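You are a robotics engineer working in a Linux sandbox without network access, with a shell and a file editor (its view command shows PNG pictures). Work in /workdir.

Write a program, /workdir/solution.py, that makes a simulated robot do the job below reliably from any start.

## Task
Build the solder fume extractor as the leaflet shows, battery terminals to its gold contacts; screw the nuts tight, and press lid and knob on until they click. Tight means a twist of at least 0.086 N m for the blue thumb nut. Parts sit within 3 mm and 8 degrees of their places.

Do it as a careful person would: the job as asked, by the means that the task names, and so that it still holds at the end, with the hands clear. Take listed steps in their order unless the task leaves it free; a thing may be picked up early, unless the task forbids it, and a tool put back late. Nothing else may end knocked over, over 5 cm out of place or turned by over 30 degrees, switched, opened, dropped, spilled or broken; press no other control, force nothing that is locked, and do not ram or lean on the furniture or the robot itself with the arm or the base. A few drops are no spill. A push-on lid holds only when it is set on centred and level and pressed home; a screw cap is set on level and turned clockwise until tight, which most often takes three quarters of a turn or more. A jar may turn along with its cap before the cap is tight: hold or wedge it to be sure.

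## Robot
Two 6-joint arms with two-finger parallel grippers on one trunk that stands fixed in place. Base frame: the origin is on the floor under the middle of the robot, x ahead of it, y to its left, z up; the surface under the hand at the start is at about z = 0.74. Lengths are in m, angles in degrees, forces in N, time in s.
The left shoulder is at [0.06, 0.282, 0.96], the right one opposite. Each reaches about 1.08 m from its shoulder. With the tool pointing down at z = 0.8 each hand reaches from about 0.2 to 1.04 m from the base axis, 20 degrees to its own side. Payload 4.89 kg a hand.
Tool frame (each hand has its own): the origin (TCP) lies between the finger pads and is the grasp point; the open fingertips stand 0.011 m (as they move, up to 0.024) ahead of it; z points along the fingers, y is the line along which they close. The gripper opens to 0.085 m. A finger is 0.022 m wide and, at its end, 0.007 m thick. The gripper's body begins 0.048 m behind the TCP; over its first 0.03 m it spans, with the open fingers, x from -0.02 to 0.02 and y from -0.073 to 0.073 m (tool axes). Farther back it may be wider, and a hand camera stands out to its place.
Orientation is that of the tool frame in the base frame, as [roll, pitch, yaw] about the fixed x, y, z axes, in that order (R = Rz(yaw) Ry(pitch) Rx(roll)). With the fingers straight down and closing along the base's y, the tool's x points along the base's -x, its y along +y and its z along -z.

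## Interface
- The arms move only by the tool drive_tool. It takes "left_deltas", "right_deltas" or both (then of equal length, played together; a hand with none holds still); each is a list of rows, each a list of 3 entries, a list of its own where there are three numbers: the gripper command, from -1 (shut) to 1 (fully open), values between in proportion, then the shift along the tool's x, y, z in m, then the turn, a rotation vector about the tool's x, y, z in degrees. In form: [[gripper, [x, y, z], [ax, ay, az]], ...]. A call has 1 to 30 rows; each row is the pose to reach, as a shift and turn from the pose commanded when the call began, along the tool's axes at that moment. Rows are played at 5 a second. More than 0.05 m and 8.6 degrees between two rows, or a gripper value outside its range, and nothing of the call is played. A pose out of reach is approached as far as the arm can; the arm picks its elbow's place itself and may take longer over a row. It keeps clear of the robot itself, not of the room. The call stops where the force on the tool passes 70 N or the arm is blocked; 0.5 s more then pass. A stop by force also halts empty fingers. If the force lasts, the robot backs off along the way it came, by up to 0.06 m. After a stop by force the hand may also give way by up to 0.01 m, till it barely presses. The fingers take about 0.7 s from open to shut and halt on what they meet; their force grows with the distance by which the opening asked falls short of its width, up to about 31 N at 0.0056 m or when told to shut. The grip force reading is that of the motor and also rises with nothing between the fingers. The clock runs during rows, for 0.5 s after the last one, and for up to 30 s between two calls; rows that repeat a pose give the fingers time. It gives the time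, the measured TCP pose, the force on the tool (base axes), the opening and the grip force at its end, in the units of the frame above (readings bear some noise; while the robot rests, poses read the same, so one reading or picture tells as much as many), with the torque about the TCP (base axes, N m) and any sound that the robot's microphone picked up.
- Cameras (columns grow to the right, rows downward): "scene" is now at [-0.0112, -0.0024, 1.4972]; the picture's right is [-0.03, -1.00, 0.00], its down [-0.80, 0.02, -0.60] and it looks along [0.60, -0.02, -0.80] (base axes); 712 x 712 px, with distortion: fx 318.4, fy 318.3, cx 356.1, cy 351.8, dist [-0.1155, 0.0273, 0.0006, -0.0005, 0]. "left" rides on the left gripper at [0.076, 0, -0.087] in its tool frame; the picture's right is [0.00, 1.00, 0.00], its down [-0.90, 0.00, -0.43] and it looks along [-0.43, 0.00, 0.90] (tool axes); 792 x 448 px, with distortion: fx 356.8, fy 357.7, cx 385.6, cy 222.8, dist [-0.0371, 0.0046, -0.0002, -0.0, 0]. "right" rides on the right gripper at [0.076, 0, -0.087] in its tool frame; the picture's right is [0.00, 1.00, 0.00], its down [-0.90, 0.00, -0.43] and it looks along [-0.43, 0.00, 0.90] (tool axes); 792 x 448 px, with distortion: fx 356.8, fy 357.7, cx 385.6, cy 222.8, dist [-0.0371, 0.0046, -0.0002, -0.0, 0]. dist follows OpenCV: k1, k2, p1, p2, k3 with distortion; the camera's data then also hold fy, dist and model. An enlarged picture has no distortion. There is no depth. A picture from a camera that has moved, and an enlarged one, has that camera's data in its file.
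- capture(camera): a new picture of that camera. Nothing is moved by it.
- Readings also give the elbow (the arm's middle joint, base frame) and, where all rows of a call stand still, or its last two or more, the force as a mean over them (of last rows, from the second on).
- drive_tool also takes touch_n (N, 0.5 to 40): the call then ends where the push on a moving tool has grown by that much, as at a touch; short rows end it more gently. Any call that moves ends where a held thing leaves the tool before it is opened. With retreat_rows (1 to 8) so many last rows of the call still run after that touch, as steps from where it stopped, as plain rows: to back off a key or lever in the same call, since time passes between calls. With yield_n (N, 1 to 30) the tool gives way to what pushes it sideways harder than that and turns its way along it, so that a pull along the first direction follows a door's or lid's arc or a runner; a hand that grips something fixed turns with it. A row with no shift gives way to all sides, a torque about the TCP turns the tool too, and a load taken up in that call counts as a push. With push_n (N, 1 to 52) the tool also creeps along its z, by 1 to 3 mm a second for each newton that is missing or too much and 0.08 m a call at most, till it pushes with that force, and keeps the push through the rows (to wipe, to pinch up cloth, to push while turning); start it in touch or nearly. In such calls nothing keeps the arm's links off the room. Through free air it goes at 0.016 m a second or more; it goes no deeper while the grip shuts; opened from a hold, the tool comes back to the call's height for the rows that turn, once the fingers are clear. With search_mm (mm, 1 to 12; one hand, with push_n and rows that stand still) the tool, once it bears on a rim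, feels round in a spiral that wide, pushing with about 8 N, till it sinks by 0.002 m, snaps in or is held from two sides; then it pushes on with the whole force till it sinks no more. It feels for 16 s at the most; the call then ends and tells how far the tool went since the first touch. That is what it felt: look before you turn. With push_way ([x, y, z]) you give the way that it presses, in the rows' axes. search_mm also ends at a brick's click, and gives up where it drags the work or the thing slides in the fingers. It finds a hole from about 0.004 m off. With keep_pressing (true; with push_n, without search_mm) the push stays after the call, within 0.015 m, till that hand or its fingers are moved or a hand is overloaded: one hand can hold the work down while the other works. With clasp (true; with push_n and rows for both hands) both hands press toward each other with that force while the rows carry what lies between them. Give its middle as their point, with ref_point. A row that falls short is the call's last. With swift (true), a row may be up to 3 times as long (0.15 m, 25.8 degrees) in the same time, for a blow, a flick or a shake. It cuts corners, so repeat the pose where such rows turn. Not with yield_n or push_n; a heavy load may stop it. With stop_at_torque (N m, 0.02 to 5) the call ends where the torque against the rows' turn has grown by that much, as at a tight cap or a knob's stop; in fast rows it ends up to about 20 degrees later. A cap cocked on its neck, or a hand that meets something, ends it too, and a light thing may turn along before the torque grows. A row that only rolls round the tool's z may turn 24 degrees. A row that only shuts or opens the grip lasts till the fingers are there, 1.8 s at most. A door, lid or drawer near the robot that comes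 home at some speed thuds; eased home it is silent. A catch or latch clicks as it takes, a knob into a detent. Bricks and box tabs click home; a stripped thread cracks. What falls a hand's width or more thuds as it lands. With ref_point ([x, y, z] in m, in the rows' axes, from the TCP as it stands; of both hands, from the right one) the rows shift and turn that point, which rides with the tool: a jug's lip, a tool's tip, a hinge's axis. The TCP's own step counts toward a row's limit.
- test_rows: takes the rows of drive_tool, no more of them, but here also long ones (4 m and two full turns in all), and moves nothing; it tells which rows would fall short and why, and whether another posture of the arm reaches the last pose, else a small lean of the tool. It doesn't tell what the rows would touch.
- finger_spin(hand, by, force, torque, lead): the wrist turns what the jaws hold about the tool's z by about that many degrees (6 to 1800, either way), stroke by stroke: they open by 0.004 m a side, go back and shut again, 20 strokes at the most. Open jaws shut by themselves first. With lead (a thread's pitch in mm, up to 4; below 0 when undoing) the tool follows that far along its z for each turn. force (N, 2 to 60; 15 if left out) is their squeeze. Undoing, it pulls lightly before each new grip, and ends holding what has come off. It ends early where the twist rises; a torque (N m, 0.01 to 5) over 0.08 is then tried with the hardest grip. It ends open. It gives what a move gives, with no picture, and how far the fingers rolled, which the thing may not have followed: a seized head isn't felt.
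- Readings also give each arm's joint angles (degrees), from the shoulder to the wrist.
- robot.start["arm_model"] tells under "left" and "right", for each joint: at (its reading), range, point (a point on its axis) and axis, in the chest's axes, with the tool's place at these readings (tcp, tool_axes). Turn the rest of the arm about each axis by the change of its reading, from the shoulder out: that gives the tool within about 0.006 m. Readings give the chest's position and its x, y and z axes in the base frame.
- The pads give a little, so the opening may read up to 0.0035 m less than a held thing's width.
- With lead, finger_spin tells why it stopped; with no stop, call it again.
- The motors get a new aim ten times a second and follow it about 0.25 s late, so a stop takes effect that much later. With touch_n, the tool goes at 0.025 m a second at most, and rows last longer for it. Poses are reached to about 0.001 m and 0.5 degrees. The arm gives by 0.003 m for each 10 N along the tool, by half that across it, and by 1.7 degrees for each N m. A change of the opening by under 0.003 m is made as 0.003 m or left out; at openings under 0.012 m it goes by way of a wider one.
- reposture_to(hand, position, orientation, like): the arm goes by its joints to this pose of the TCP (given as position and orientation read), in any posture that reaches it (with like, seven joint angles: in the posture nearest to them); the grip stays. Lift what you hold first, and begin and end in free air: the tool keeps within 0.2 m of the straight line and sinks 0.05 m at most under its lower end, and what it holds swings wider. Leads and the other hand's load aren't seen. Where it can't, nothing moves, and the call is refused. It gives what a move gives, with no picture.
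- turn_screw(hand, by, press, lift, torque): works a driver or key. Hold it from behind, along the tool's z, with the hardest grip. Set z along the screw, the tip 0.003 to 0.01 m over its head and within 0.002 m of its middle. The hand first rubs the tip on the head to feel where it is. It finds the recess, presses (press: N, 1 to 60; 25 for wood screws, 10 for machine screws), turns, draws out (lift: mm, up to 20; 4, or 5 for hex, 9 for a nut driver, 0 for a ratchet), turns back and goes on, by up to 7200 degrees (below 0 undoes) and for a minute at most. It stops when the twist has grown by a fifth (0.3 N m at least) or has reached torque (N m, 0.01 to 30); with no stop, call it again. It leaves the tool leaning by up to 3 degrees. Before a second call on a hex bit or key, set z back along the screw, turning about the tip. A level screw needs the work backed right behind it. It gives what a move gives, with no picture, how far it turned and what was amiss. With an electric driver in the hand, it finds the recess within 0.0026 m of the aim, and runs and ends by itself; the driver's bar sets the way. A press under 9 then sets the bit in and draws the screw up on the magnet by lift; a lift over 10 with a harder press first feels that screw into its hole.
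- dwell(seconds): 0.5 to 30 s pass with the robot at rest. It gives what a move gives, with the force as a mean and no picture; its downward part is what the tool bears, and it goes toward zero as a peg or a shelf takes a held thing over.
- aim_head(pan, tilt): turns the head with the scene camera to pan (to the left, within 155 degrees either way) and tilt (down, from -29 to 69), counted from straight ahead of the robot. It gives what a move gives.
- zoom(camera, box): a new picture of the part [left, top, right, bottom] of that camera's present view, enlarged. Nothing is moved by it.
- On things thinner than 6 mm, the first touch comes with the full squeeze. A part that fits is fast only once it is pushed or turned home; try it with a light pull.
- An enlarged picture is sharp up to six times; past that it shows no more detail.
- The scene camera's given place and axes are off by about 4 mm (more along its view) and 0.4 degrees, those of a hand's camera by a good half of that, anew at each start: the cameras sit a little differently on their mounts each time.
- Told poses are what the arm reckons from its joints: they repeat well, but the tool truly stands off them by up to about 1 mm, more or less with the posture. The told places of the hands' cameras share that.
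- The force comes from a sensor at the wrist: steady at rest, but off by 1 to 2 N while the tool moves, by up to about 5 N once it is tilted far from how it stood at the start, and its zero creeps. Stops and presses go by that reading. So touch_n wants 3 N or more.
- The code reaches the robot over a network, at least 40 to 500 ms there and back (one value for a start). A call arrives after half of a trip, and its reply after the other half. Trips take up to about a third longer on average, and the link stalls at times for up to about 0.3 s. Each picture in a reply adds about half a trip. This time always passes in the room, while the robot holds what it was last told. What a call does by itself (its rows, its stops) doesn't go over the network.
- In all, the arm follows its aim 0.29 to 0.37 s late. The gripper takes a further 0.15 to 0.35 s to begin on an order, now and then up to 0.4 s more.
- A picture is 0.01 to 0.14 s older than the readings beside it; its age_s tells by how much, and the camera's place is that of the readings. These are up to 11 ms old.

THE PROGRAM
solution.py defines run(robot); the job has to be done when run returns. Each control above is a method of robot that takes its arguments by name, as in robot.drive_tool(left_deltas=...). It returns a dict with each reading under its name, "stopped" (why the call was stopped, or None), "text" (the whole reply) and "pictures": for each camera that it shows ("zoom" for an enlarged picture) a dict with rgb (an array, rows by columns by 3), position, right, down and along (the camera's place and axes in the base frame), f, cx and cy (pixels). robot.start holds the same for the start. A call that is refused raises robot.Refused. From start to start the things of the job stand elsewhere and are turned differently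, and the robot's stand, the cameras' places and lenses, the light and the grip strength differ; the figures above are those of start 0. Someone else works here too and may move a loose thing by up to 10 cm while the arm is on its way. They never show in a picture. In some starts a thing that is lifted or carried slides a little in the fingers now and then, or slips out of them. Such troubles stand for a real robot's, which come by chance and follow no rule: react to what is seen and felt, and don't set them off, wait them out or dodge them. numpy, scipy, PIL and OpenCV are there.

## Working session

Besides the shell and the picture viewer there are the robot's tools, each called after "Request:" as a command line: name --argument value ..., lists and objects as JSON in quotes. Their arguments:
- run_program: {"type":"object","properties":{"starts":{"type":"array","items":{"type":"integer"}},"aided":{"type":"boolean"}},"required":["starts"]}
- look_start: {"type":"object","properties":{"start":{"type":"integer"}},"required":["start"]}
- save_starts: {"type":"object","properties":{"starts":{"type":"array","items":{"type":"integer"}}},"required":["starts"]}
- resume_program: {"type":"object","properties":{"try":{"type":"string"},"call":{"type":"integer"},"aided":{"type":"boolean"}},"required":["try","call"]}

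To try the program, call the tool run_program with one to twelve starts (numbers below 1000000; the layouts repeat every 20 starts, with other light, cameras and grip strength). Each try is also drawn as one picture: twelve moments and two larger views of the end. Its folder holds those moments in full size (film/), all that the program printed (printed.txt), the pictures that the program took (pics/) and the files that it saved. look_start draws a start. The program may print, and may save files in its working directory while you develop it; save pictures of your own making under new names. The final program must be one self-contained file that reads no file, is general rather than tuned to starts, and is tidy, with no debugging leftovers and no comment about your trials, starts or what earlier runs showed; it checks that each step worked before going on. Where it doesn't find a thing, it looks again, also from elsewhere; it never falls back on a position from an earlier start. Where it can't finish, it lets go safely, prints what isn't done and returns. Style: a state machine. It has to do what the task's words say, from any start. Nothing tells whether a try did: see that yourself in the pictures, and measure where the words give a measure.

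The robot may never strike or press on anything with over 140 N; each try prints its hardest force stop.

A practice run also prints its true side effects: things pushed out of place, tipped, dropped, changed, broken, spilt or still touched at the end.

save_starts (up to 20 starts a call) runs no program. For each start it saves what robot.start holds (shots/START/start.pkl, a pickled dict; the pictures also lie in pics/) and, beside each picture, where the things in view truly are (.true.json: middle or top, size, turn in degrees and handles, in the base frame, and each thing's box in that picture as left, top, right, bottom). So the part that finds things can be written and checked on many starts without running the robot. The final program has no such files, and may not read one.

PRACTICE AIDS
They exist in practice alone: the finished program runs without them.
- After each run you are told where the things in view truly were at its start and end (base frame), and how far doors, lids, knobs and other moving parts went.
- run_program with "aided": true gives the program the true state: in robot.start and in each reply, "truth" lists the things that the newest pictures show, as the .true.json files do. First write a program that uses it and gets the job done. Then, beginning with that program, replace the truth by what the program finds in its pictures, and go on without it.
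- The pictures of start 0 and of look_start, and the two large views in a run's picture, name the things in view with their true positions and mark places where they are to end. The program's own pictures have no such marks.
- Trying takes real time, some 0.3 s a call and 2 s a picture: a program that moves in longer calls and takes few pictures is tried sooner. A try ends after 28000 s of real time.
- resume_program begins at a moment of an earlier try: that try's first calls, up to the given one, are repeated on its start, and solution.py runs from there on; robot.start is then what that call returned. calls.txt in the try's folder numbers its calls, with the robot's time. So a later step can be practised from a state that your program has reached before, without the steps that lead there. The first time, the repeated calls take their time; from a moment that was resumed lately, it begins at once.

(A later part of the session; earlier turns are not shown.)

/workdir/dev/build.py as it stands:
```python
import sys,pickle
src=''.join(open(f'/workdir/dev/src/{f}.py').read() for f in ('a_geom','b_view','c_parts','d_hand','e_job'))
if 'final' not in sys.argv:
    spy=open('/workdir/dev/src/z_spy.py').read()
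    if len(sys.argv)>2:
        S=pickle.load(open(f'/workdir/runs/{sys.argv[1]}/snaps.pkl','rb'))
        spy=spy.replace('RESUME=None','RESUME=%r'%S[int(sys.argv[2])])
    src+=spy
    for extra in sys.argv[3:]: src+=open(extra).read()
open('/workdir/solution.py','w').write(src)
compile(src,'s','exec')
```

```bash
cd /workdir/dev; cat src/d_hand.py; cat src/c_parts.py
```

```text
# -------------------------------------------------------------- the hands

FULL_OPENING = 0.0852
TRAVEL_HEIGHT = 0.91
FINGER_DEPTH = 0.028    # how far a part may reach in between the fingers
WRIST_RANGE = 170       # degrees to either side of the arm's plane


class Trouble(Exception):
    """A step didn't work out as planned."""


def expect(fact, otherwise):
    if not fact:
        raise Trouble(otherwise)


def finger_reach(opening):
    """How far the fingertips stand ahead of the TCP; they swing forward as they close."""
    return 0.0572 * np.sqrt(1 - (opening / 0.1143 - 0.103) ** 2) - 0.0328


def finger_shape(opening):
    """The two fingers with their links, in the tool's frame."""
    inner, tip = opening / 2 / MM, finger_reach(opening) / MM
    shape = Shape()
    for side in (-1, 1):
        shape.core(11, 4.5, 0, tip - 38, tip, (0, side * (inner + 4)))
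        shape.core(14, 12, 0, tip - 45, tip - 18, (0, side * (inner + 15)))
        shape.core(20, 23, 0, -70, tip - 37, (0, side * (inner + 23)))
    return shape


def hand_points(opening):
    """Points round the fingers, the gripper's body and the camera, in the tool's frame."""
    shape = finger_shape(opening).core(45, 45, 40, -290, -78).core(22, 25, 0, -120, -68, (76, 0))
    rings = [(outline(half_x, half_y, radius, 6)[0] + (x, y), z)
             for x, y, half_x, half_y, radius, *heights in np.array(shape.cores) / MM for z in heights]
    return MM * np.vstack([np.column_stack([ring, np.full(len(ring), z)]) for ring, z in rings])


def righting_grasps(part, place):
    """Yields grasps on a fallen part after which it can be set down on a face, at best on its underside.

    Each is a cost, the tool's pose, the width gripped, and the part's axes when it is set down by
    a tool that closes along y.
    """
    shape = part.shape
    topple = 14 if np.ptp(shape.cores[0][5:]) < 6 * MM else 0   # too thin to stand on its side
    spins = [0] if part.symmetry else np.arange(0, 90, 15) - np.degrees(np.arctan2(place[2, 1], place[2, 0]))
    for face, spin, lean in product(Rotation.create_group("O").as_matrix(), spins, range(-20, 71, 5)):
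        rest = turn([0, -topple * face[0, 2], 0]) @ face @ turn([0, 0, spin])
        across, _, along = axes = (downward(0, 0)[:3, :3] @ turn([0, lean, 0])).T
        up = rest @ place[2, :3]
        slant = np.degrees(np.arccos(np.clip(-along @ up, -1, 1)))
        if slant > 35:
            continue
        points, middle = shape.rims[:, :3] @ rest.T, rest @ shape.middle()
        sides = points[points[:, 2] > points[:, 2].min() + 4 * MM, 1]
        width = np.ptp(sides)
        deepest = ((points - middle) @ along).min() + FINGER_DEPTH
        for aside, past in ((0, 9), (0, 3), (6, 7), (-6, 7)):
            tip = middle + across * aside * MM + along * min(past * MM, deepest)
            for normal, room in ((UP, 4 * MM), (up, 2 * MM)):
                droop = 11 * MM * abs(across @ normal) + (width / 2 + 13 * MM) * abs(normal[1])
                tip = tip + normal * max(0.0, (points @ normal).min() + room + droop - tip @ normal)
            tip[1] = middle[1] = (sides.min() + sides.max()) / 2
            miss = np.linalg.norm(tip - middle - along * min(9 * MM, deepest)) / MM
            cost = 10 * (1 - face[2, 2]) + (lean / 45) ** 2 + (slant / 30) ** 2 + (miss / 6) ** 2
            tool = pose(tip - along * finger_reach(width), axes.T)
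            yield cost, place @ pose(axes=rest.T) @ tool, width, rest


def zoom(robot, camera, pixels, lens):
    """Enlarges the smallest part of a camera's view that holds these pixels."""
    size = np.array(lens["rgb"].shape[1::-1])
    low, high = np.clip(pixels.min(0), 0, size), np.clip(pixels.max(0), 0, size)
    half = size * np.clip(((high - low) / size).max(), 1 / 6, 1) / 2
    middle = np.clip((low + high) / 2, half, size - half)
    box = [int(round(v)) for v in (*(middle - half), *(middle + half))]
    return robot.zoom(camera=camera, box=box)["pictures"]["zoom"]


class Hand:
    """One arm with its gripper and camera, driven by poses in the base frame."""

    def __init__(self, robot, side, sounds):
        self.robot, self.side, self.sounds = robot, side, sounds
        self.sign = 1 if side == "left" else -1
        self.grip = 1.0
        self.width = 0.0    # of the thing last seized
        self.mount_error = None
        self.read(robot.dwell(seconds=0.5))
        self.lens = robot.capture(camera=side)["pictures"][side]
        self.mount = inverse(self.pose) @ View(self.lens).told

    def read(self, reply):
        """Takes in a reply's readings. Gives why the call was stopped, or None."""
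        axes = Rotation.from_euler("xyz", reply[f"{self.side}_orientation"], degrees=True)
        self.pose = pose(reply[f"{self.side}_position"], axes.as_matrix())
        self.opening = reply[f"{self.side}_opening"]
        self.sounds += [line for line in reply["text"].splitlines() if line.startswith("heard")]
        return reply["stopped"]

    def heard(self, *words):
        return any(word in sound for sound in self.sounds for word in words)

    def heading(self, position):
        """Which way the arm's plane points when the tool hangs at this position."""
        ahead, aside = position[0] - 0.06, position[1] - self.sign * 0.42
        return np.degrees(np.arctan2(aside, ahead) + self.sign * np.arcsin(0.1335 / np.hypot(ahead, aside)))

    def wrist_angle(self, tool):
        return wrap(yaw_of(tool) - self.heading(tool[:3, 3]))

    def reaches(self, tool):
        """Whether the wrist turns that far, and the arm keeps off the other one's side."""
        return abs(self.wrist_angle(tool)) <= WRIST_RANGE and self.sign * tool[1, 3] >= -0.28

    def play(self, path, **options):
        """Drives through a list of poses. Gives why it was stopped, or None."""
        for first in range(0, len(path), 30):
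            steps = [inverse(self.pose) @ goal for goal in path[first:first + 30]]
            rows = [[self.grip, step[:3, 3].tolist(), turn_of(step[:3, :3]).tolist()] for step in steps]
            stopped = self.read(self.robot.drive_tool(**{f"{self.side}_deltas": rows}, **options))
            if stopped:
                return stopped
        return None

    def line(self, start, goal, stride):
        """Poses along a straight line; the wrist turns the way that its joint allows."""
        yaws = [self.heading(p[:3, 3]) + self.wrist_angle(p) for p in (start, goal)]
        leans = [turn_of(downward(0, yaw)[:3, :3].T @ p[:3, :3]) for yaw, p in zip(yaws, (start, goal))]
        swing = abs(yaws[1] - yaws[0]) + np.linalg.norm(leans[1] - leans[0])
        count = int(max(np.linalg.norm(goal[:3, 3] - start[:3, 3]) / stride, swing / 8.0)) + 1
        path = []
        for share in np.arange(1, count + 1) / count:
            step = downward(start[:3, 3] + share * (goal[:3, 3] - start[:3, 3]),
                            yaws[0] + share * (yaws[1] - yaws[0]))
            path.append(step @ pose(axes=turn(leans[0] + share * (leans[1] - leans[0]))))
        return path

    def move(self, *goals, stride=0.03):
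        """Goes through free air from goal to goal."""
        for route in (goals, goals[-1:]):
            path, start = [], self.pose
            for goal in route:
                path += self.line(start, goal, stride)
                start = goal
            stopped = self.play(path + path[-1:])
            expect(not stopped, f"the {self.side} hand was stopped: {stopped}")
            if np.linalg.norm(self.pose[:3, 3] - start[:3, 3]) < 3 * MM:
                return
        raise Trouble(f"the {self.side} hand doesn't get there")

    def above(self, tool, height=TRAVEL_HEIGHT):
        return shifted(tool, UP * max(height - tool[2, 3], 0))

    def travel(self, goal):
        """Goes up, across above everything on the table, and down to the goal."""
        corners = [self.above(p) for p in (self.pose, goal) if p[2, 3] < TRAVEL_HEIGHT - MM]
        self.move(*corners, goal)

    def settle(self, goal, tolerance):
        """Corrects the last fractions of a millimetre, which the joints' friction leaves."""
        for _ in range(5):
            shift = goal[:3, 3] - self.pose[:3, 3]
            swing = turn_of(goal[:3, :3] @ self.pose[:3, :3].T)
            if np.linalg.norm(shift[:2]) < tolerance and abs(swing[2]) < 0.4:
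                return
            self.play([nudged(self.pose, 0.65 * np.array([*shift, *np.radians(swing)]))])

    def feel(self, goal, stride):
        """Goes toward a pose till it touches something. Gives whether it did."""
        return self.play(self.line(self.pose, goal, stride), touch_n=4) is not None

    def push(self, force, rows, **options):
        """Presses along the tool for so many rows; the push lasts after the call."""
        self.play([self.pose] * rows, push_n=force, **options)

    def relax(self):
        self.push(2, 8)

    def set_opening(self, opening):
        """Sets what the fingers are told from the next move on."""
        self.grip = float(np.clip(2 * opening / FULL_OPENING - 1, -1, 1))

    def work_fingers(self, opening):
        self.set_opening(opening)
        self.play([self.pose] * 3)

    def seize(self, width):
        self.width = width
        self.work_fingers(width - 10 * MM)

    def holds(self):
        """Whether the fingers are still halted by the thing that they seized."""
        told = (self.grip + 1) / 2 * FULL_OPENING
        return abs(self.opening - self.width) < 4 * MM and self.opening > told + 4 * MM

    def look(self, points, blockers=()):
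        """An enlarged picture that takes in these points."""
        local = apply(inverse(self.pose @ self.mount), points)
        pixels = self.lens["f"] * local[:, :2] / np.maximum(local[:, 2:], 0.02)
        picture = zoom(self.robot, self.side, pixels + [self.lens["cx"], self.lens["cy"]], self.lens)
        view = View(picture, self.mount_error, blockers)
        self.pose = view.told @ inverse(self.mount)
        view.blockers.append((finger_shape(self.opening), self.pose))
        return view

    def viewpoint(self, target, yaw, distance, angle=25):
        """The pose from which the camera sees a target at this distance and angle off the vertical."""
        axes = downward(0, yaw)[:3, :3]
        ray = np.array([-np.sin(np.radians(angle)), 0, np.cos(np.radians(angle))])
        return pose(target - axes @ (self.mount[:3, 3] + distance * ray), axes)

    def park(self):
        """Gets out of the way of the other hand and of the head camera."""
        goal = downward([0.44, self.sign * 0.42, 1.05], 0)
        if gap(self.pose, goal) > 0.01:
            self.travel(goal)


# ---------------------------------------------------------------- the kit

# The base's frame lies on the table under its middle, with x toward the knob
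# and y toward the gold contacts. A part's frame lies under its middle. All in mm.
DECK, STUD_TOP = 22.0, 94.0
STACK_X, BAY_X, SHAFT_X = -42.0, 30.0, 70.0
CORNERS = [(-25, -25), (25, 25), (-25, 25), (25, -25)]


def base_shape():
    shape = Shape(2.0)
    shape.body(87.85, 45.8, 9.75, [(0, 0), (0, 20.4), (0.2, 21.2), (0.8, 21.8), (1.6, DECK)], foot=False)
    shape.posts.clear()
    shape.core(87.85, 45.8, 9.75, 0, 20.4)
    for k, half in enumerate((9, 15.5, 18, 19, 18, 15.5, 9)):
        for y in (6 * k - 19.24, 6 * k - 16.76):
            shape.line((STACK_X - half, y), (STACK_X + half, y), DECK)
    shape.body(15.75, 26.85, 0, [(0, DECK), (0, 29.8)], at=(BAY_X, 0), foot=False)
    shape.spacing = 0.8
    for x, y in CORNERS:
        at = (STACK_X + x, y)
        shape.round(2.05, [(0, 85), (0, 92.7), (1.09, STUD_TOP)], at=at, foot=False)
        shape.disc(0.96, STUD_TOP, at).core(2.05, 2.05, 2.05, DECK, 92.7, at)
    at = (SHAFT_X, 0)
    shape.round(2.88, [(0, 28), (0, 34.8), (0.88, 35.8)], at=at, foot=False)
    shape.disc(2.0, 35.8, at).core(2.88, 2.88, 2.88, DECK, 34.8, at)
    hexagon = [(SHAFT_X + 6.05 * np.sin(a), 6.05 * np.cos(a)) for a in np.arange(7) * np.pi / 3]
    for start, end in zip(hexagon, hexagon[1:]):
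        shape.line(start, end, 24.05)
    return shape


def frame_shape(height, opening):
    """The square frame with four holes that duct, fan and guard share."""
    shape = Shape(0.8)
    for at in CORNERS:
        shape.disc(2.57, height, at).disc(2.57, 0, at)
    shape.spacing = 1.5
    shape.body(29.87, 29.87, 5.2, [(0, 0.2), (0, height - 0.25), (0.25, height)])
    return shape.core(29.87, 29.87, 5.2, 0, height - 0.25).disc(opening, 0)


def duct_shape():
    return frame_shape(32, 25.57).disc(25.57, 32)


def fan_shape():
    shape = frame_shape(25, 28.23).disc(28.23, 25).disc(10.47, 24.4).disc(12.4, 0)
    for side in (-1.38, 1.38):
        for a, b in ((13, 25), (-25, -13)):
            shape.line((a, side), (b, side), 25).line((side, a), (side, b), 25)
    return shape.patch("yellow", 5, 5, 25).patch("black", 5, 5, 0)


def guard_shape():
    shape = frame_shape(2.9, 19.87).round(21.97, [(0, 2.9), (0, 13)], foot=False).core(22, 22, 22, 2.9, 13)
    for radius in (19.87, 16.03, 14.07, 10.45, 8.49):
        shape.disc(radius, 13)
    return shape


def drum_shape(radius, profile, spacing, **options):
    shape = Shape(spacing).round(radius, profile, **options)
    radius -= profile[1][0] / 2
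    return shape.core(radius, radius, radius, profile[0][1], profile[1][1])


def carbon_shape():
    return drum_shape(23, [(0, 0), (0, 16)], 1.5).disc(21.55, 16).disc(20.3, 13.9)


def dust_shape():
    return drum_shape(23.05, [(0, 2.9), (0, 14.1), (0.9, 15)], 1.5).round(20.2, [(0, 0), (0, 2.9)])


def nut_shape():
    shape = drum_shape(8.85, [(0, 8.3), (0, 19.2), (1.0, 20.4)], 0.8, bevels=True).disc(2.31, 20.4)
    return shape.round(4.5, [(0, 0), (0, 8.3)]).disc(2.2, 0).patch("brass", 2.6, 2.6, 1.5)


def knob_shape():
    return drum_shape(10, [(0, 0), (0.52, 15.4), (1.57, 17.3)], 0.8).disc(8.43, 17.3).disc(4.05, 0)


def box_shape(half_x, half_y, radius, height, bevel, at=(0, 0)):
    shape = Shape(1.3).body(half_x, half_y, radius, [(0, 0), (0, height - bevel), (bevel, height)], at=at)
    return shape.core(half_x, half_y, radius, 0, height - bevel, at)


def battery_shape():
    shape = box_shape(12.92, 22.53, 1, 17.3, 1.0, (0, -1.5))
    shape.mark(11.05, 4.82, 0, 17.3, (0, 12.75)).patch("pale", 7, 2, 17.3, (0, 12.75))
    return shape.patch("green", 7, 2, 0, (0, 12.75)).patch("green", 7, 2, 0, (0, -15.75))


def lid_shape():
    return box_shape(18.19, 29.36, 0, 21, 0.25).mark(16.2, 27.4, 0, 0)


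def tray_shape():
    """The rim of a tray, which a finger may meet beside a fallen part."""
    shape = Shape(3).body(105, 100, 12, [(1.5, 0), (0, 11)]).core(103, 98, 12, 0, 1)
    for side in (-1, 1):
        shape.core(2, 93, 0, 0, 12, (103 * side, 0)).core(98, 2, 0, 0, 12, (0, 98 * side))
    return shape


def leaflet_shape():
    """The room that the leaflet takes up behind its front foot, in steps."""
    shape = Shape()
    for k in range(6):
        shape.core(96 - 16 * k, 210, 0, 44 * k, 44 * k + 44, (96, 0))
    return shape


@dataclass(eq=False)
class Part:
    name: str
    shape: Shape
    colour: str
    height: float       # mm
    width: float        # mm between the fingers, along the part's y
    symmetry: float     # degrees after which it looks the same; 0 if it is round
    tips: float = 0     # mm from its underside up to the fingertips that hold it
    entry: float = 0    # mm: the height at which it meets its guide on the base
    lanes: float = 90   # degrees between the hand's headings that fit on the base

    def corners(self, place, margin):
        """The corners of a box round it, with a margin in mm."""
        half = self.shape.cores[0][2:4] / MM + margin
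        return around(place, *half, -margin / 2, self.height + margin / 2)


@dataclass(eq=False)
class Step:
    part: Part
    seat: tuple         # mm, in the base's frame
    fixing: str = "lay"
    proud: float = 0    # mm by which it rests above its seat until it is screwed or pressed home


CARBON = Part("carbon filter", carbon_shape(), "black", 16, 46, 0, tips=6, entry=26)
DUST = Part("dust filter", dust_shape(), "white", 15, 46, 0, tips=5, entry=38)
DUCT = Part("fan duct", duct_shape(), "orange", 32, 60, 90, tips=14, entry=STUD_TOP)
FAN = Part("fan", fan_shape(), "black", 25, 60, 90, tips=9, entry=STUD_TOP)
GUARD = Part("finger guard", guard_shape(), "orange", 13, 44, 90, tips=4.5, entry=STUD_TOP)
NUT = Part("thumb nut", nut_shape(), "blue", 20.4, 17.7, 0, tips=12, entry=STUD_TOP)
BATTERY = Part("battery", battery_shape(), "green", 17.3, 48, 360, tips=9.5, entry=30, lanes=360)
LID = Part("battery lid", lid_shape(), "orange", 21, 58.6, 180, tips=9.5, entry=30, lanes=180)
KNOB = Part("speed knob", knob_shape(), "grey", 17.3, 19.2, 0, tips=6, entry=35.8, lanes=180)
TRAY = tray_shape()
STEPS = [
    Step(CARBON, (STACK_X, 0, DECK)),
    Step(DUST, (STACK_X, 0, 35)),
    Step(DUCT, (STACK_X, 0, DECK)),
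    Step(FAN, (STACK_X, 0, 54)),
    Step(GUARD, (STACK_X, 0, 79.3)),
    *[Step(NUT, (STACK_X + x, y, 82.2), "screw", proud=3.6) for x, y in CORNERS],
    Step(BATTERY, (BAY_X, 0, DECK)),
    Step(LID, (BAY_X, 0, DECK), "press", proud=2),
    Step(KNOB, (SHAFT_X, 0, 26), "press", proud=9),
]
PRESS = (14, 21, 28, 38)    # N: the pushes that are tried for a click
PITCH = 0.7                 # mm
NUT_TORQUE = 0.13           # N m: safely above the 0.086 that counts as tight
LEAST_TURN = 1080           # degrees: a nut that stops sooner has jammed
```

```bash
cd /workdir/dev; python3 build.py final; awk 'length>110' ../solution.py | wc -l; python3 -m pyflakes ../solution.py 2>&1 | head; head -30 ../solution.py; wc -l ../solution.py; cp ../solution.py final_v10.py; rm -rf src_v10; cp -r src src_v10
```

```text
0
python3.13: No module named pyflakes
"""Builds the solder fume extractor, step by step as its leaflet shows.

Every part is known by a small model of its edges. The head camera finds the
parts, the hand cameras measure them before each grasp and again in the
fingers, and the wrist's force sensor tells when they are seated.

The job is a state machine (class Job). After a survey, each part goes through

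    approach > measure > grasp > carry > align > insert > (press) > release > verify

and verify sends for screw or tamp until the part is home. A setback leads to
recover; a part that has fallen goes through seek > reclaim > pick_up > set_down.
"""
from collections import Counter
from dataclasses import dataclass
from itertools import product

import cv2
import numpy as np
from scipy.optimize import least_squares
from scipy.spatial.transform import Rotation

MM = 0.001
TABLE = 0.74
UP = np.array([0.0, 0.0, 1.0])


# ------------------------------------------------------------------ poses

def pose(position=(0, 0, 0), axes=None):
1745 ../solution.py
```

Request:
run_program --starts '[177,164,165,166,167,168,169,170,171,172,173,174]' --aided false

```text
start 177: the program ran to its end; ended at 1386 s after 501 calls; force stops 0; side effects: none; picture: runs/026_start177/film.png
truly, at the start (base frame, m): extractor base middle [0.611, -0.109, 0.787], turned -163.0 degrees; carbon filter middle [0.707, -0.25, 0.752], turned -90.0 degrees; dust filter middle [0.707, -0.332, 0.751], turned -90.0 degrees; fan duct middle [0.611, 0.192, 0.76], turned -89.0 degrees; extractor fan middle [0.612, 0.098, 0.756], turned -89.0 degrees; finger guard middle [0.715, 0.193, 0.75], turned -89.0 degrees; nine volt battery middle [0.601, -0.24, 0.752], turned -90.0 degrees; battery lid middle [0.601, -0.304, 0.754], turned -90.0 degrees; speed knob middle [0.601, -0.366, 0.752], turned -90.0 degrees; blue thumb nut middle [0.687, 0.127, 0.754], turned -89.0 degrees; blue thumb nut middle [0.737, 0.128, 0.754], turned -89.0 degrees; blue thumb nut middle [0.687, 0.077, 0.754], turned -89.0 degrees; blue thumb nut middle [0.737, 0.078, 0.754], turned -89.0 degrees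; fan parts tray middle [0.663, 0.146, 0.746], turned -89.0 degrees; filter parts tray middle [0.649, -0.302, 0.746], turned -90.0 degrees; yellow plug middle [0.477, 0.585, 0.746], turned -90.0 degrees
truly, at the end (base frame, m): extractor base middle [0.611, -0.108, 0.787], turned -163.0 degrees; carbon filter middle [0.652, -0.095, 0.77], turned -73.0 degrees; fan duct middle [0.652, -0.095, 0.778], turned -73.0 degrees; extractor fan middle [0.651, -0.096, 0.806], turned -73.0 degrees; finger guard middle [0.652, -0.096, 0.825], turned -73.0 degrees; battery lid middle [0.583, -0.117, 0.773], turned -162.0 degrees; speed knob middle [0.545, -0.129, 0.774], turned -73.0 degrees; blue thumb nut middle [0.683, -0.112, 0.832], turned -102.0 degrees; blue thumb nut middle [0.668, -0.064, 0.832], turned -151.0 degrees; blue thumb nut middle [0.62, -0.079, 0.832], turned -49.0 degrees; blue thumb nut middle [0.635, -0.127, 0.832], turned -150.0 degrees; yellow plug middle [0.477, 0.585, 0.746], turned -90.0 degrees; orange workshop t-shirt middle [0.659, -0.589, 0.776], its own corners (two of the hem, then the upper outer ends) [[0.663, -0.508, 0.742], [0.682, -0.584, 0.741], [0.561, -0.605, 0.741], [0.732, -0.528, 0.743]], the middle of its top edge [0.607, -0.679, 0.742], 17% lying open; filter parts tray middle [0.649, -0.302, 0.746], turned -90.0 degrees
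thumb nut: it isn't where it was
thumb nut: it isn't where it was
thumb nut: it isn't where it was
thumb nut: it isn't where it was
thumb nut: it isn't where it was
The fume extractor is built.

start 164: the program ran to its end; ended at 1218 s after 399 calls; force stops 0; side effects: none; picture: runs/026_start164/film.png
truly, at the start (base frame, m): extractor base middle [0.627, -0.042, 0.787], turned 6.0 degrees; carbon filter middle [0.662, -0.241, 0.752], turned -92.0 degrees; dust filter middle [0.66, -0.323, 0.751], turned -92.0 degrees; fan duct middle [0.559, 0.247, 0.76], turned -94.0 degrees; extractor fan middle [0.552, 0.154, 0.756], turned -94.0 degrees; finger guard middle [0.663, 0.239, 0.75], turned -94.0 degrees; nine volt battery middle [0.557, -0.227, 0.752], turned -92.0 degrees; battery lid middle [0.573, -0.298, 0.754], turned 130.0 degrees; speed knob middle [0.552, -0.353, 0.752], turned -92.0 degrees; blue thumb nut middle [0.629, 0.176, 0.754], turned -94.0 degrees; blue thumb nut middle [0.678, 0.172, 0.754], turned -94.0 degrees; blue thumb nut middle [0.625, 0.126, 0.754], turned -94.0 degrees; blue thumb nut middle [0.675, 0.122, 0.754], turned -94.0 degrees; fan parts tray middle [0.607, 0.196, 0.746], turned -94.0 degrees; filter parts tray middle [0.603, -0.291, 0.746], turned -92.0 degrees; fume extractor leaflet middle [0.866, 0.011, 0.873], turned -91.0 degrees
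truly, at the end (base frame, m): extractor base middle [0.626, -0.042, 0.787], turned 6.0 degrees; carbon filter middle [0.585, -0.046, 0.77], turned -86.0 degrees; fan duct middle [0.585, -0.047, 0.778], turned -84.0 degrees; extractor fan middle [0.585, -0.047, 0.806], turned -84.0 degrees; finger guard middle [0.584, -0.047, 0.825], turned -84.0 degrees; nine volt battery middle [0.656, -0.039, 0.77], turned 5.0 degrees; battery lid middle [0.656, -0.039, 0.773], turned -174.0 degrees; speed knob middle [0.696, -0.035, 0.774], turned -86.0 degrees; blue thumb nut middle [0.607, -0.019, 0.832], turned -172.0 degrees; blue thumb nut middle [0.612, -0.068, 0.832], turned -120.0 degrees; blue thumb nut middle [0.562, -0.074, 0.832], turned -119.0 degrees; blue thumb nut middle [0.557, -0.024, 0.832], turned -128.0 degrees; orange workshop t-shirt middle [0.609, -0.539, 0.776], its own corners (two of the hem, then the upper outer ends) [[0.613, -0.458, 0.742], [0.632, -0.534, 0.741], [0.511, -0.555, 0.741], [0.682, -0.478, 0.743]], the middle of its top edge [0.557, -0.629, 0.742], 17% lying open; filter parts tray middle [0.603, -0.291, 0.746], turned -92.0 degrees; yellow plug middle [0.427, 0.635, 0.746], turned -90.0 degrees; fan parts tray middle [0.607, 0.196, 0.746], turned -94.0 degrees
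The fume extractor is built.

start 165: the program ran to its end; ended at 1355 s after 393 calls; force stops 0; side effects: none; picture: runs/026_start165/film.png
truly, at the start (base frame, m): extractor base middle [0.555, -0.053, 0.787], turned -22.0 degrees; carbon filter middle [0.657, -0.2, 0.752], turned -90.0 degrees; dust filter middle [0.657, -0.282, 0.751], turned -90.0 degrees; fan duct middle [0.547, 0.239, 0.76], turned -90.0 degrees; extractor fan middle [0.547, 0.145, 0.756], turned -90.0 degrees; finger guard middle [0.651, 0.239, 0.75], turned -90.0 degrees; nine volt battery middle [0.551, -0.19, 0.752], turned -90.0 degrees; battery lid middle [0.588, -0.26, 0.754], turned -112.0 degrees; speed knob middle [0.551, -0.316, 0.752], turned -90.0 degrees; blue thumb nut middle [0.622, 0.173, 0.754], turned -90.0 degrees; blue thumb nut middle [0.672, 0.173, 0.754], turned -90.0 degrees; blue thumb nut middle [0.622, 0.123, 0.754], turned -90.0 degrees; blue thumb nut middle [0.672, 0.123, 0.754], turned -90.0 degrees; filter parts tray middle [0.599, -0.252, 0.746], turned -90.0 degrees; fan parts tray middle [0.599, 0.192, 0.746], turned -90.0 degrees; fume extractor leaflet middle [0.863, -0.064, 0.873], turned -86.0 degrees
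truly, at the end (base frame, m): extractor base middle [0.553, -0.051, 0.787], turned -22.0 degrees; fan duct middle [0.514, -0.035, 0.778], turned -112.0 degrees; extractor fan middle [0.515, -0.035, 0.806], turned -112.0 degrees; finger guard middle [0.515, -0.035, 0.825], turned -112.0 degrees; battery lid middle [0.581, -0.062, 0.773], turned 158.0 degrees; speed knob middle [0.618, -0.077, 0.774], turned -112.0 degrees; blue thumb nut middle [0.547, -0.021, 0.832], turned -146.0 degrees; blue thumb nut middle [0.528, -0.067, 0.832], turned -142.0 degrees; blue thumb nut middle [0.482, -0.048, 0.832], turned -145.0 degrees; blue thumb nut middle [0.501, -0.002, 0.832], turned -147.0 degrees; orange workshop t-shirt middle [0.609, -0.539, 0.776], its own corners (two of the hem, then the upper outer ends) [[0.613, -0.458, 0.742], [0.632, -0.534, 0.741], [0.511, -0.555, 0.741], [0.682, -0.478, 0.743]], the middle of its top edge [0.557, -0.629, 0.742], 17% lying open; yellow plug middle [0.427, 0.635, 0.746], turned -90.0 degrees; filter parts tray middle [0.599, -0.252, 0.746], turned -90.0 degrees; fan parts tray middle [0.599, 0.192, 0.746], turned -90.0 degrees
The fume extractor is built.

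start 166: the program ran to its end; ended at 1351 s after 398 calls; force stops 0; side effects: none; picture: runs/026_start166/film.png
truly, at the start (base frame, m): extractor base middle [0.569, -0.074, 0.787], turned -154.0 degrees; carbon filter middle [0.664, -0.286, 0.752], turned -94.0 degrees; dust filter middle [0.659, -0.367, 0.751], turned -94.0 degrees; fan duct middle [0.549, 0.198, 0.76], turned -96.0 degrees; extractor fan middle [0.54, 0.104, 0.756], turned -96.0 degrees; finger guard middle [0.653, 0.187, 0.75], turned -96.0 degrees; nine volt battery middle [0.559, -0.269, 0.752], turned -94.0 degrees; battery lid middle [0.555, -0.333, 0.754], turned -94.0 degrees; speed knob middle [0.551, -0.395, 0.752], turned -94.0 degrees; blue thumb nut middle [0.617, 0.124, 0.754], turned -96.0 degrees; blue thumb nut middle [0.667, 0.119, 0.754], turned -96.0 degrees; blue thumb nut middle [0.612, 0.075, 0.754], turned -96.0 degrees; blue thumb nut middle [0.662, 0.07, 0.754], turned -96.0 degrees; fan parts tray middle [0.596, 0.146, 0.746], turned -96.0 degrees; filter parts tray middle [0.603, -0.334, 0.746], turned -94.0 degrees; orange workshop t-shirt middle [0.609, -0.588, 0.776], its own corners (two of the hem, then the upper outer ends) [[0.614, -0.508, 0.742], [0.632, -0.584, 0.741], [0.511, -0.605, 0.741], [0.682, -0.528, 0.743]], the middle of its top edge [0.557, -0.679, 0.742], 17% lying open
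truly, at the end (base frame, m): extractor base middle [0.567, -0.071, 0.787], turned -152.0 degrees; fan duct middle [0.604, -0.051, 0.778], turned -62.0 degrees; extractor fan middle [0.604, -0.052, 0.806], turned -62.0 degrees; finger guard middle [0.605, -0.051, 0.825], turned -62.0 degrees; battery lid middle [0.541, -0.085, 0.773], turned -152.0 degrees; speed knob middle [0.505, -0.104, 0.774], turned -66.0 degrees; blue thumb nut middle [0.594, -0.085, 0.832], turned -107.0 degrees; blue thumb nut middle [0.571, -0.041, 0.832], turned -104.0 degrees; blue thumb nut middle [0.615, -0.018, 0.832], turned -102.0 degrees; blue thumb nut middle [0.638, -0.062, 0.832], turned -106.0 degrees; yellow plug middle [0.426, 0.585, 0.746], turned -90.0 degrees; filter parts tray middle [0.603, -0.334, 0.746], turned -94.0 degrees; orange workshop t-shirt middle [0.609, -0.588, 0.776], its own corners (two of the hem, then the upper outer ends) [[0.614, -0.508, 0.742], [0.632, -0.584, 0.741], [0.511, -0.605, 0.741], [0.682, -0.528, 0.743]], the middle of its top edge [0.557, -0.679, 0.742], 17% lying open; fan parts tray middle [0.596, 0.146, 0.746], turned -96.0 degrees
The fume extractor is built.

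start 167: the program ran to its end; ended at 1264 s after 403 calls; force stops 0; side effects: none; picture: runs/026_start167/film.png
truly, at the start (base frame, m): extractor base middle [0.62, -0.151, 0.787], turned 26.0 degrees; carbon filter middle [0.707, -0.344, 0.752], turned -98.0 degrees; dust filter middle [0.695, -0.425, 0.751], turned -98.0 degrees; fan duct middle [0.599, 0.136, 0.76], turned -89.0 degrees; extractor fan middle [0.601, 0.042, 0.756], turned -89.0 degrees; finger guard middle [0.703, 0.138, 0.75], turned -89.0 degrees; nine volt battery middle [0.641, -0.317, 0.752], turned -8.0 degrees; battery lid middle [0.594, -0.382, 0.754], turned -98.0 degrees; speed knob middle [0.585, -0.444, 0.752], turned -98.0 degrees; blue thumb nut middle [0.675, 0.072, 0.754], turned -89.0 degrees; blue thumb nut middle [0.725, 0.073, 0.754], turned -89.0 degrees; blue thumb nut middle [0.676, 0.022, 0.754], turned -89.0 degrees; blue thumb nut middle [0.726, 0.023, 0.754], turned -89.0 degrees; filter parts tray middle [0.642, -0.387, 0.746], turned -98.0 degrees; fan parts tray middle [0.652, 0.09, 0.746], turned -89.0 degrees; fume extractor leaflet middle [0.895, -0.166, 0.873], turned -96.0 degrees
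truly, at the end (base frame, m): extractor base middle [0.619, -0.152, 0.787], turned 26.0 degrees; fan duct middle [0.582, -0.17, 0.778], turned -64.0 degrees; extractor fan middle [0.582, -0.171, 0.806], turned -64.0 degrees; finger guard middle [0.582, -0.17, 0.825], turned -64.0 degrees; battery lid middle [0.646, -0.139, 0.773], turned -154.0 degrees; speed knob middle [0.682, -0.121, 0.774], turned -75.0 degrees; blue thumb nut middle [0.57, -0.204, 0.832], turned -87.0 degrees; blue thumb nut middle [0.548, -0.159, 0.832], turned -96.0 degrees; blue thumb nut middle [0.593, -0.137, 0.832], turned -95.0 degrees; blue thumb nut middle [0.615, -0.182, 0.832], turned -91.0 degrees; yellow plug middle [0.477, 0.535, 0.746], turned -90.0 degrees; filter parts tray middle [0.642, -0.387, 0.746], turned -98.0 degrees; orange workshop t-shirt middle [0.659, -0.639, 0.776], its own corners (two of the hem, then the upper outer ends) [[0.663, -0.558, 0.742], [0.682, -0.634, 0.741], [0.561, -0.655, 0.741], [0.732, -0.578, 0.743]], the middle of its top edge [0.607, -0.729, 0.742], 17% lying open
The fume extractor is built.

start 168: the program ran to its end; ended at 1198 s after 384 calls; force stops 0; side effects: none; picture: runs/026_start168/film.png
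truly, at the start (base frame, m): extractor base middle [0.638, -0.022, 0.787], turned -87.0 degrees; carbon filter middle [0.661, -0.217, 0.752], turned -89.0 degrees; dust filter middle [0.662, -0.299, 0.751], turned -89.0 degrees; fan duct middle [0.547, 0.239, 0.76], turned -90.0 degrees; extractor fan middle [0.547, 0.145, 0.756], turned -90.0 degrees; finger guard middle [0.651, 0.239, 0.75], turned -90.0 degrees; nine volt battery middle [0.554, -0.208, 0.752], turned -89.0 degrees; battery lid middle [0.555, -0.272, 0.754], turned -89.0 degrees; speed knob middle [0.556, -0.334, 0.752], turned -89.0 degrees; blue thumb nut middle [0.622, 0.173, 0.754], turned -90.0 degrees; blue thumb nut middle [0.672, 0.173, 0.754], turned -90.0 degrees; blue thumb nut middle [0.622, 0.123, 0.754], turned -90.0 degrees; blue thumb nut middle [0.672, 0.123, 0.754], turned -90.0 degrees; filter parts tray middle [0.603, -0.27, 0.746], turned -89.0 degrees; fume extractor leaflet middle [0.843, -0.088, 0.873], turned -94.0 degrees; fan parts tray middle [0.599, 0.192, 0.746], turned -90.0 degrees
truly, at the end (base frame, m): extractor base middle [0.638, -0.021, 0.787], turned -87.0 degrees; fan duct middle [0.635, 0.021, 0.778], turned -87.0 degrees; extractor fan middle [0.635, 0.021, 0.806], turned -87.0 degrees; finger guard middle [0.635, 0.021, 0.825], turned -87.0 degrees; battery lid middle [0.639, -0.051, 0.773], turned -87.0 degrees; speed knob middle [0.641, -0.091, 0.774], turned -176.0 degrees; blue thumb nut middle [0.609, 0.045, 0.832], turned -114.0 degrees; blue thumb nut middle [0.659, 0.047, 0.832], turned -121.0 degrees; blue thumb nut middle [0.662, -0.002, 0.832], turned -121.0 degrees; blue thumb nut middle [0.612, -0.005, 0.832], turned -119.0 degrees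; orange workshop t-shirt middle [0.609, -0.539, 0.776], its own corners (two of the hem, then the upper outer ends) [[0.613, -0.458, 0.742], [0.632, -0.534, 0.741], [0.511, -0.555, 0.741], [0.682, -0.478, 0.743]], the middle of its top edge [0.557, -0.629, 0.742], 17% lying open; yellow plug middle [0.427, 0.635, 0.746], turned -90.0 degrees; filter parts tray middle [0.603, -0.27, 0.746], turned -89.0 degrees; fan parts tray middle [0.599, 0.191, 0.746], turned -90.0 degrees
The fume extractor is built.

start 169: the program ran to its end; ended at 1182 s after 388 calls; force stops 0; side effects: none; picture: runs/026_start169/film.png
truly, at the start (base frame, m): extractor base middle [0.66, -0.02, 0.787], turned -99.0 degrees; carbon filter middle [0.707, -0.2, 0.752], turned -90.0 degrees; dust filter middle [0.707, -0.282, 0.751], turned -90.0 degrees; fan duct middle [0.597, 0.239, 0.76], turned -90.0 degrees; extractor fan middle [0.597, 0.145, 0.756], turned -90.0 degrees; finger guard middle [0.701, 0.239, 0.75], turned -90.0 degrees; nine volt battery middle [0.615, -0.178, 0.752], turned 95.0 degrees; battery lid middle [0.601, -0.254, 0.754], turned -90.0 degrees; speed knob middle [0.601, -0.316, 0.752], turned -90.0 degrees; blue thumb nut middle [0.672, 0.173, 0.754], turned -90.0 degrees; blue thumb nut middle [0.722, 0.173, 0.754], turned -90.0 degrees; blue thumb nut middle [0.672, 0.123, 0.754], turned -90.0 degrees; blue thumb nut middle [0.722, 0.123, 0.754], turned -90.0 degrees; filter parts tray middle [0.649, -0.252, 0.746], turned -90.0 degrees; fan parts tray middle [0.649, 0.192, 0.746], turned -90.0 degrees; orange workshop t-shirt middle [0.659, -0.539, 0.776], its own corners (two of the hem, then the upper outer ends) [[0.663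, -0.458, 0.742], [0.682, -0.534, 0.741], [0.561, -0.555, 0.741], [0.732, -0.478, 0.743]], the middle of its top edge [0.607, -0.629, 0.742], 17% lying open
truly, at the end (base frame, m): extractor base middle [0.659, -0.019, 0.787], turned -98.0 degrees; fan duct middle [0.665, 0.022, 0.778], turned -98.0 degrees; extractor fan middle [0.665, 0.023, 0.806], turned -98.0 degrees; finger guard middle [0.664, 0.022, 0.825], turned -98.0 degrees; battery lid middle [0.655, -0.049, 0.773], turned -97.0 degrees; speed knob middle [0.65, -0.088, 0.774], turned -8.0 degrees; blue thumb nut middle [0.636, 0.001, 0.832], turned -132.0 degrees; blue thumb nut middle [0.643, 0.051, 0.832], turned -115.0 degrees; blue thumb nut middle [0.693, 0.044, 0.832], turned -133.0 degrees; blue thumb nut middle [0.686, -0.005, 0.832], turned -127.0 degrees; orange workshop t-shirt middle [0.659, -0.539, 0.776], its own corners (two of the hem, then the upper outer ends) [[0.663, -0.458, 0.742], [0.682, -0.534, 0.741], [0.561, -0.555, 0.741], [0.732, -0.478, 0.743]], the middle of its top edge [0.607, -0.629, 0.742], 17% lying open; yellow plug middle [0.477, 0.635, 0.746], turned -90.0 degrees; filter parts tray middle [0.649, -0.252, 0.746], turned -90.0 degrees; fan parts tray middle [0.649, 0.193, 0.746], turned -90.0 degrees
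The fume extractor is built.

start 170: the program ran to its end; ended at 1202 s after 383 calls; force stops 0; side effects: none; picture: runs/026_start170/film.png
truly, at the start (base frame, m): extractor base middle [0.648, -0.034, 0.787], turned -165.0 degrees; carbon filter middle [0.712, -0.214, 0.752], turned -94.0 degrees; dust filter middle [0.706, -0.296, 0.751], turned -94.0 degrees; fan duct middle [0.597, 0.239, 0.76], turned -90.0 degrees; extractor fan middle [0.597, 0.145, 0.756], turned -90.0 degrees; finger guard middle [0.701, 0.239, 0.75], turned -90.0 degrees; nine volt battery middle [0.607, -0.196, 0.752], turned -94.0 degrees; battery lid middle [0.602, -0.26, 0.754], turned -94.0 degrees; speed knob middle [0.597, -0.322, 0.752], turned -94.0 degrees; blue thumb nut middle [0.672, 0.173, 0.754], turned -90.0 degrees; blue thumb nut middle [0.722, 0.173, 0.754], turned -90.0 degrees; blue thumb nut middle [0.672, 0.123, 0.754], turned -90.0 degrees; blue thumb nut middle [0.722, 0.123, 0.754], turned -90.0 degrees; filter parts tray middle [0.65, -0.262, 0.746], turned -94.0 degrees; fan parts tray middle [0.649, 0.192, 0.746], turned -90.0 degrees; fume extractor leaflet middle [0.889, 0.039, 0.873], turned -89.0 degrees
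truly, at the end (base frame, m): extractor base middle [0.647, -0.033, 0.787], turned -165.0 degrees; carbon filter middle [0.687, -0.023, 0.77], turned -79.0 degrees; fan duct middle [0.687, -0.022, 0.778], turned -75.0 degrees; extractor fan middle [0.688, -0.023, 0.806], turned -75.0 degrees; finger guard middle [0.687, -0.023, 0.825], turned -75.0 degrees; nine volt battery middle [0.618, -0.041, 0.77], turned -164.0 degrees; battery lid middle [0.618, -0.041, 0.773], turned -165.0 degrees; speed knob middle [0.579, -0.051, 0.774], turned -80.0 degrees; blue thumb nut middle [0.705, 0.008, 0.832], turned -107.0 degrees; blue thumb nut middle [0.718, -0.04, 0.832], turned -94.0 degrees; blue thumb nut middle [0.657, -0.005, 0.832], turned -111.0 degrees; blue thumb nut middle [0.67, -0.053, 0.832], turned -134.0 degrees; orange workshop t-shirt middle [0.659, -0.539, 0.776], its own corners (two of the hem, then the upper outer ends) [[0.663, -0.458, 0.742], [0.682, -0.534, 0.741], [0.561, -0.555, 0.741], [0.732, -0.478, 0.743]], the middle of its top edge [0.607, -0.629, 0.742], 17% lying open; yellow plug middle [0.477, 0.635, 0.746], turned -90.0 degrees; filter parts tray middle [0.65, -0.262, 0.746], turned -94.0 degrees; fan parts tray middle [0.649, 0.192, 0.746], turned -90.0 degrees
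The fume extractor is built.

start 171: the program ran to its end; ended at 1244 s after 387 calls; force stops 0; side effects: none; picture: runs/026_start171/film.png
truly, at the start (base frame, m): extractor base middle [0.663, -0.059, 0.787], turned -175.0 degrees; carbon filter middle [0.707, -0.25, 0.752], turned -90.0 degrees; dust filter middle [0.707, -0.332, 0.751], turned -90.0 degrees; fan duct middle [0.597, 0.189, 0.76], turned -90.0 degrees; extractor fan middle [0.597, 0.095, 0.756], turned -90.0 degrees; finger guard middle [0.701, 0.189, 0.75], turned -90.0 degrees; nine volt battery middle [0.642, -0.252, 0.752], turned -98.0 degrees; battery lid middle [0.601, -0.304, 0.754], turned -90.0 degrees; speed knob middle [0.601, -0.366, 0.752], turned -90.0 degrees; blue thumb nut middle [0.672, 0.123, 0.754], turned -90.0 degrees; blue thumb nut middle [0.722, 0.123, 0.754], turned -90.0 degrees; blue thumb nut middle [0.672, 0.073, 0.754], turned -90.0 degrees; blue thumb nut middle [0.722, 0.073, 0.754], turned -90.0 degrees; filter parts tray middle [0.649, -0.302, 0.746], turned -90.0 degrees; fan parts tray middle [0.649, 0.142, 0.746], turned -90.0 degrees; fume extractor leaflet middle [0.903, 0.012, 0.873], turned -87.0 degrees
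truly, at the end (base frame, m): extractor base middle [0.663, -0.058, 0.787], turned -175.0 degrees; carbon filter middle [0.705, -0.055, 0.77], turned -90.0 degrees; fan duct middle [0.704, -0.054, 0.778], turned -85.0 degrees; extractor fan middle [0.704, -0.055, 0.806], turned -85.0 degrees; finger guard middle [0.704, -0.055, 0.825], turned -85.0 degrees; battery lid middle [0.633, -0.061, 0.773], turned -175.0 degrees; speed knob middle [0.593, -0.065, 0.774], turned -78.0 degrees; blue thumb nut middle [0.727, -0.027, 0.832], turned -129.0 degrees; blue thumb nut middle [0.677, -0.032, 0.832], turned -119.0 degrees; blue thumb nut middle [0.682, -0.082, 0.832], turned -117.0 degrees; blue thumb nut middle [0.732, -0.077, 0.832], turned -124.0 degrees; yellow plug middle [0.477, 0.585, 0.746], turned -90.0 degrees; orange workshop t-shirt middle [0.659, -0.589, 0.776], its own corners (two of the hem, then the upper outer ends) [[0.663, -0.508, 0.742], [0.682, -0.584, 0.741], [0.561, -0.605, 0.741], [0.732, -0.528, 0.743]], the middle of its top edge [0.607, -0.679, 0.742], 17% lying open; filter parts tray middle [0.649, -0.302, 0.746], turned -90.0 degrees
The fume extractor is built.

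start 172: the program ran to its end; ended at 1214 s after 377 calls; force stops 0; side effects: none; picture: runs/026_start172/film.png
truly, at the start (base frame, m): extractor base middle [0.641, -0.014, 0.787], turned 89.0 degrees; carbon filter middle [0.715, -0.224, 0.752], turned -91.0 degrees; dust filter middle [0.713, -0.306, 0.751], turned -91.0 degrees; fan duct middle [0.597, 0.239, 0.76], turned -90.0 degrees; extractor fan middle [0.597, 0.145, 0.756], turned -90.0 degrees; finger guard middle [0.701, 0.239, 0.75], turned -90.0 degrees; nine volt battery middle [0.609, -0.212, 0.752], turned -91.0 degrees; battery lid middle [0.608, -0.276, 0.754], turned -91.0 degrees; speed knob middle [0.606, -0.338, 0.752], turned -91.0 degrees; blue thumb nut middle [0.672, 0.173, 0.754], turned -90.0 degrees; blue thumb nut middle [0.722, 0.173, 0.754], turned -90.0 degrees; blue thumb nut middle [0.672, 0.123, 0.754], turned -90.0 degrees; blue thumb nut middle [0.722, 0.123, 0.754], turned -90.0 degrees; fan parts tray middle [0.649, 0.192, 0.746], turned -90.0 degrees; filter parts tray middle [0.656, -0.275, 0.746], turned -91.0 degrees
truly, at the end (base frame, m): extractor base middle [0.639, -0.014, 0.787], turned 89.0 degrees; carbon filter middle [0.638, -0.056, 0.77], turned -93.0 degrees; dust filter middle [0.638, -0.056, 0.782], turned -92.0 degrees; fan duct middle [0.639, -0.057, 0.778], turned -91.0 degrees; extractor fan middle [0.638, -0.056, 0.806], turned -91.0 degrees; finger guard middle [0.638, -0.056, 0.825], turned -91.0 degrees; nine volt battery middle [0.639, 0.016, 0.77], turned 89.0 degrees; battery lid middle [0.64, 0.016, 0.773], turned -91.0 degrees; speed knob middle [0.641, 0.056, 0.774], turned -3.0 degrees; blue thumb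 nut middle [0.663, -0.082, 0.832], turned -125.0 degrees; blue thumb nut middle [0.613, -0.08, 0.832], turned -129.0 degrees; blue thumb nut middle [0.614, -0.03, 0.832], turned -132.0 degrees; blue thumb nut middle [0.664, -0.032, 0.832], turned -128.0 degrees; orange workshop t-shirt middle [0.659, -0.539, 0.776], its own corners (two of the hem, then the upper outer ends) [[0.663, -0.458, 0.742], [0.682, -0.534, 0.741], [0.561, -0.555, 0.741], [0.732, -0.478, 0.743]], the middle of its top edge [0.607, -0.629, 0.742], 17% lying open; yellow plug middle [0.477, 0.635, 0.746], turned -90.0 degrees; filter parts tray middle [0.656, -0.275, 0.746], turned -91.0 degrees
The fume extractor is built.

start 173: the program ran to its end; ended at 1347 s after 383 calls; force stops 0; side effects: none; picture: runs/026_start173/film.png
truly, at the start (base frame, m): extractor base middle [0.644, -0.124, 0.787], turned 9.0 degrees; carbon filter middle [0.707, -0.25, 0.752], turned -90.0 degrees; dust filter middle [0.707, -0.332, 0.751], turned -90.0 degrees; fan duct middle [0.612, 0.197, 0.76], turned -92.0 degrees; extractor fan middle [0.609, 0.103, 0.756], turned -92.0 degrees; finger guard middle [0.716, 0.194, 0.75], turned -92.0 degrees; nine volt battery middle [0.609, -0.233, 0.752], turned -143.0 degrees; battery lid middle [0.601, -0.304, 0.754], turned -90.0 degrees; speed knob middle [0.601, -0.366, 0.752], turned -90.0 degrees; blue thumb nut middle [0.685, 0.129, 0.754], turned -92.0 degrees; blue thumb nut middle [0.735, 0.127, 0.754], turned -92.0 degrees; blue thumb nut middle [0.684, 0.079, 0.754], turned -92.0 degrees; blue thumb nut middle [0.734, 0.077, 0.754], turned -92.0 degrees; fan parts tray middle [0.662, 0.148, 0.746], turned -92.0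 degrees; filter parts tray middle [0.649, -0.302, 0.746], turned -90.0 degrees; yellow plug middle [0.477, 0.585, 0.746], turned -90.0 degrees
truly, at the end (base frame, m): extractor base middle [0.641, -0.125, 0.787], turned 8.0 degrees; fan duct middle [0.6, -0.131, 0.778], turned -82.0 degrees; extractor fan middle [0.6, -0.131, 0.806], turned -82.0 degrees; finger guard middle [0.6, -0.131, 0.825], turned -82.0 degrees; battery lid middle [0.671, -0.12, 0.773], turned -171.0 degrees; speed knob middle [0.71, -0.115, 0.774], turned -82.0 degrees; blue thumb nut middle [0.62, -0.102, 0.832], turned -111.0 degrees; blue thumb nut middle [0.628, -0.152, 0.832], turned -116.0 degrees; blue thumb nut middle [0.578, -0.159, 0.832], turned -117.0 degrees; blue thumb nut middle [0.571, -0.11, 0.832], turned -121.0 degrees; yellow plug middle [0.477, 0.585, 0.746], turned -90.0 degrees; orange workshop t-shirt middle [0.659, -0.589, 0.776], its own corners (two of the hem, then the upper outer ends) [[0.663, -0.508, 0.742], [0.682, -0.584, 0.741], [0.561, -0.605, 0.741], [0.732, -0.528, 0.743]], the middle of its top edge [0.607, -0.679, 0.742], 17% lying open; filter parts tray middle [0.649, -0.302, 0.746], turned -90.0 degrees
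The fume extractor is built.

start 174: the program ran to its end; ended at 1220 s after 395 calls; force stops 0; side effects: none; picture: runs/026_start174/film.png
truly, at the start (base frame, m): extractor base middle [0.619, -0.04, 0.787], turned -17.0 degrees; carbon filter middle [0.657, -0.2, 0.752], turned -90.0 degrees; dust filter middle [0.657, -0.282, 0.751], turned -90.0 degrees; fan duct middle [0.547, 0.239, 0.76], turned -90.0 degrees; extractor fan middle [0.547, 0.145, 0.756], turned -90.0 degrees; finger guard middle [0.651, 0.239, 0.75], turned -90.0 degrees; nine volt battery middle [0.551, -0.19, 0.752], turned -90.0 degrees; battery lid middle [0.551, -0.254, 0.754], turned -90.0 degrees; speed knob middle [0.551, -0.316, 0.752], turned -90.0 degrees; blue thumb nut middle [0.622, 0.173, 0.754], turned -90.0 degrees; blue thumb nut middle [0.672, 0.173, 0.754], turned -90.0 degrees; blue thumb nut middle [0.622, 0.123, 0.754], turned -90.0 degrees; blue thumb nut middle [0.672, 0.123, 0.754], turned -90.0 degrees; fan parts tray middle [0.599, 0.192, 0.746], turned -90.0 degrees; filter parts tray middle [0.599, -0.252, 0.746], turned -90.0 degrees; fume extractor leaflet middle [0.857, -0.01, 0.873], turned -90.0 degrees
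truly, at the end (base frame, m): extractor base middle [0.618, -0.039, 0.787], turned -18.0 degrees; carbon filter middle [0.578, -0.026, 0.77], turned -108.0 degrees; fan duct middle [0.579, -0.026, 0.778], turned -108.0 degrees; extractor fan middle [0.579, -0.026, 0.806], turned -108.0 degrees; finger guard middle [0.579, -0.026, 0.825], turned -108.0 degrees; battery lid middle [0.647, -0.048, 0.773], turned 162.0 degrees; speed knob middle [0.685, -0.06, 0.774], turned -106.0 degrees; blue thumb nut middle [0.547, -0.043, 0.832], turned -135.0 degrees; blue thumb nut middle [0.562, 0.005, 0.832], turned -139.0 degrees; blue thumb nut middle [0.61, -0.01, 0.832], turned -131.0 degrees; blue thumb nut middle [0.594, -0.058, 0.832], turned -136.0 degrees; orange workshop t-shirt middle [0.609, -0.539, 0.776], its own corners (two of the hem, then the upper outer ends) [[0.613, -0.458, 0.742], [0.632, -0.534, 0.741], [0.511, -0.555, 0.741], [0.682, -0.478, 0.743]], the middle of its top edge [0.557, -0.629, 0.742], 17% lying open; yellow plug middle [0.427, 0.635, 0.746], turned -90.0 degrees; filter parts tray middle [0.599, -0.252, 0.746], turned -90.0 degrees; fan parts tray middle [0.599, 0.192, 0.746], turned -90.0 degrees
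The fume extractor is built.
```

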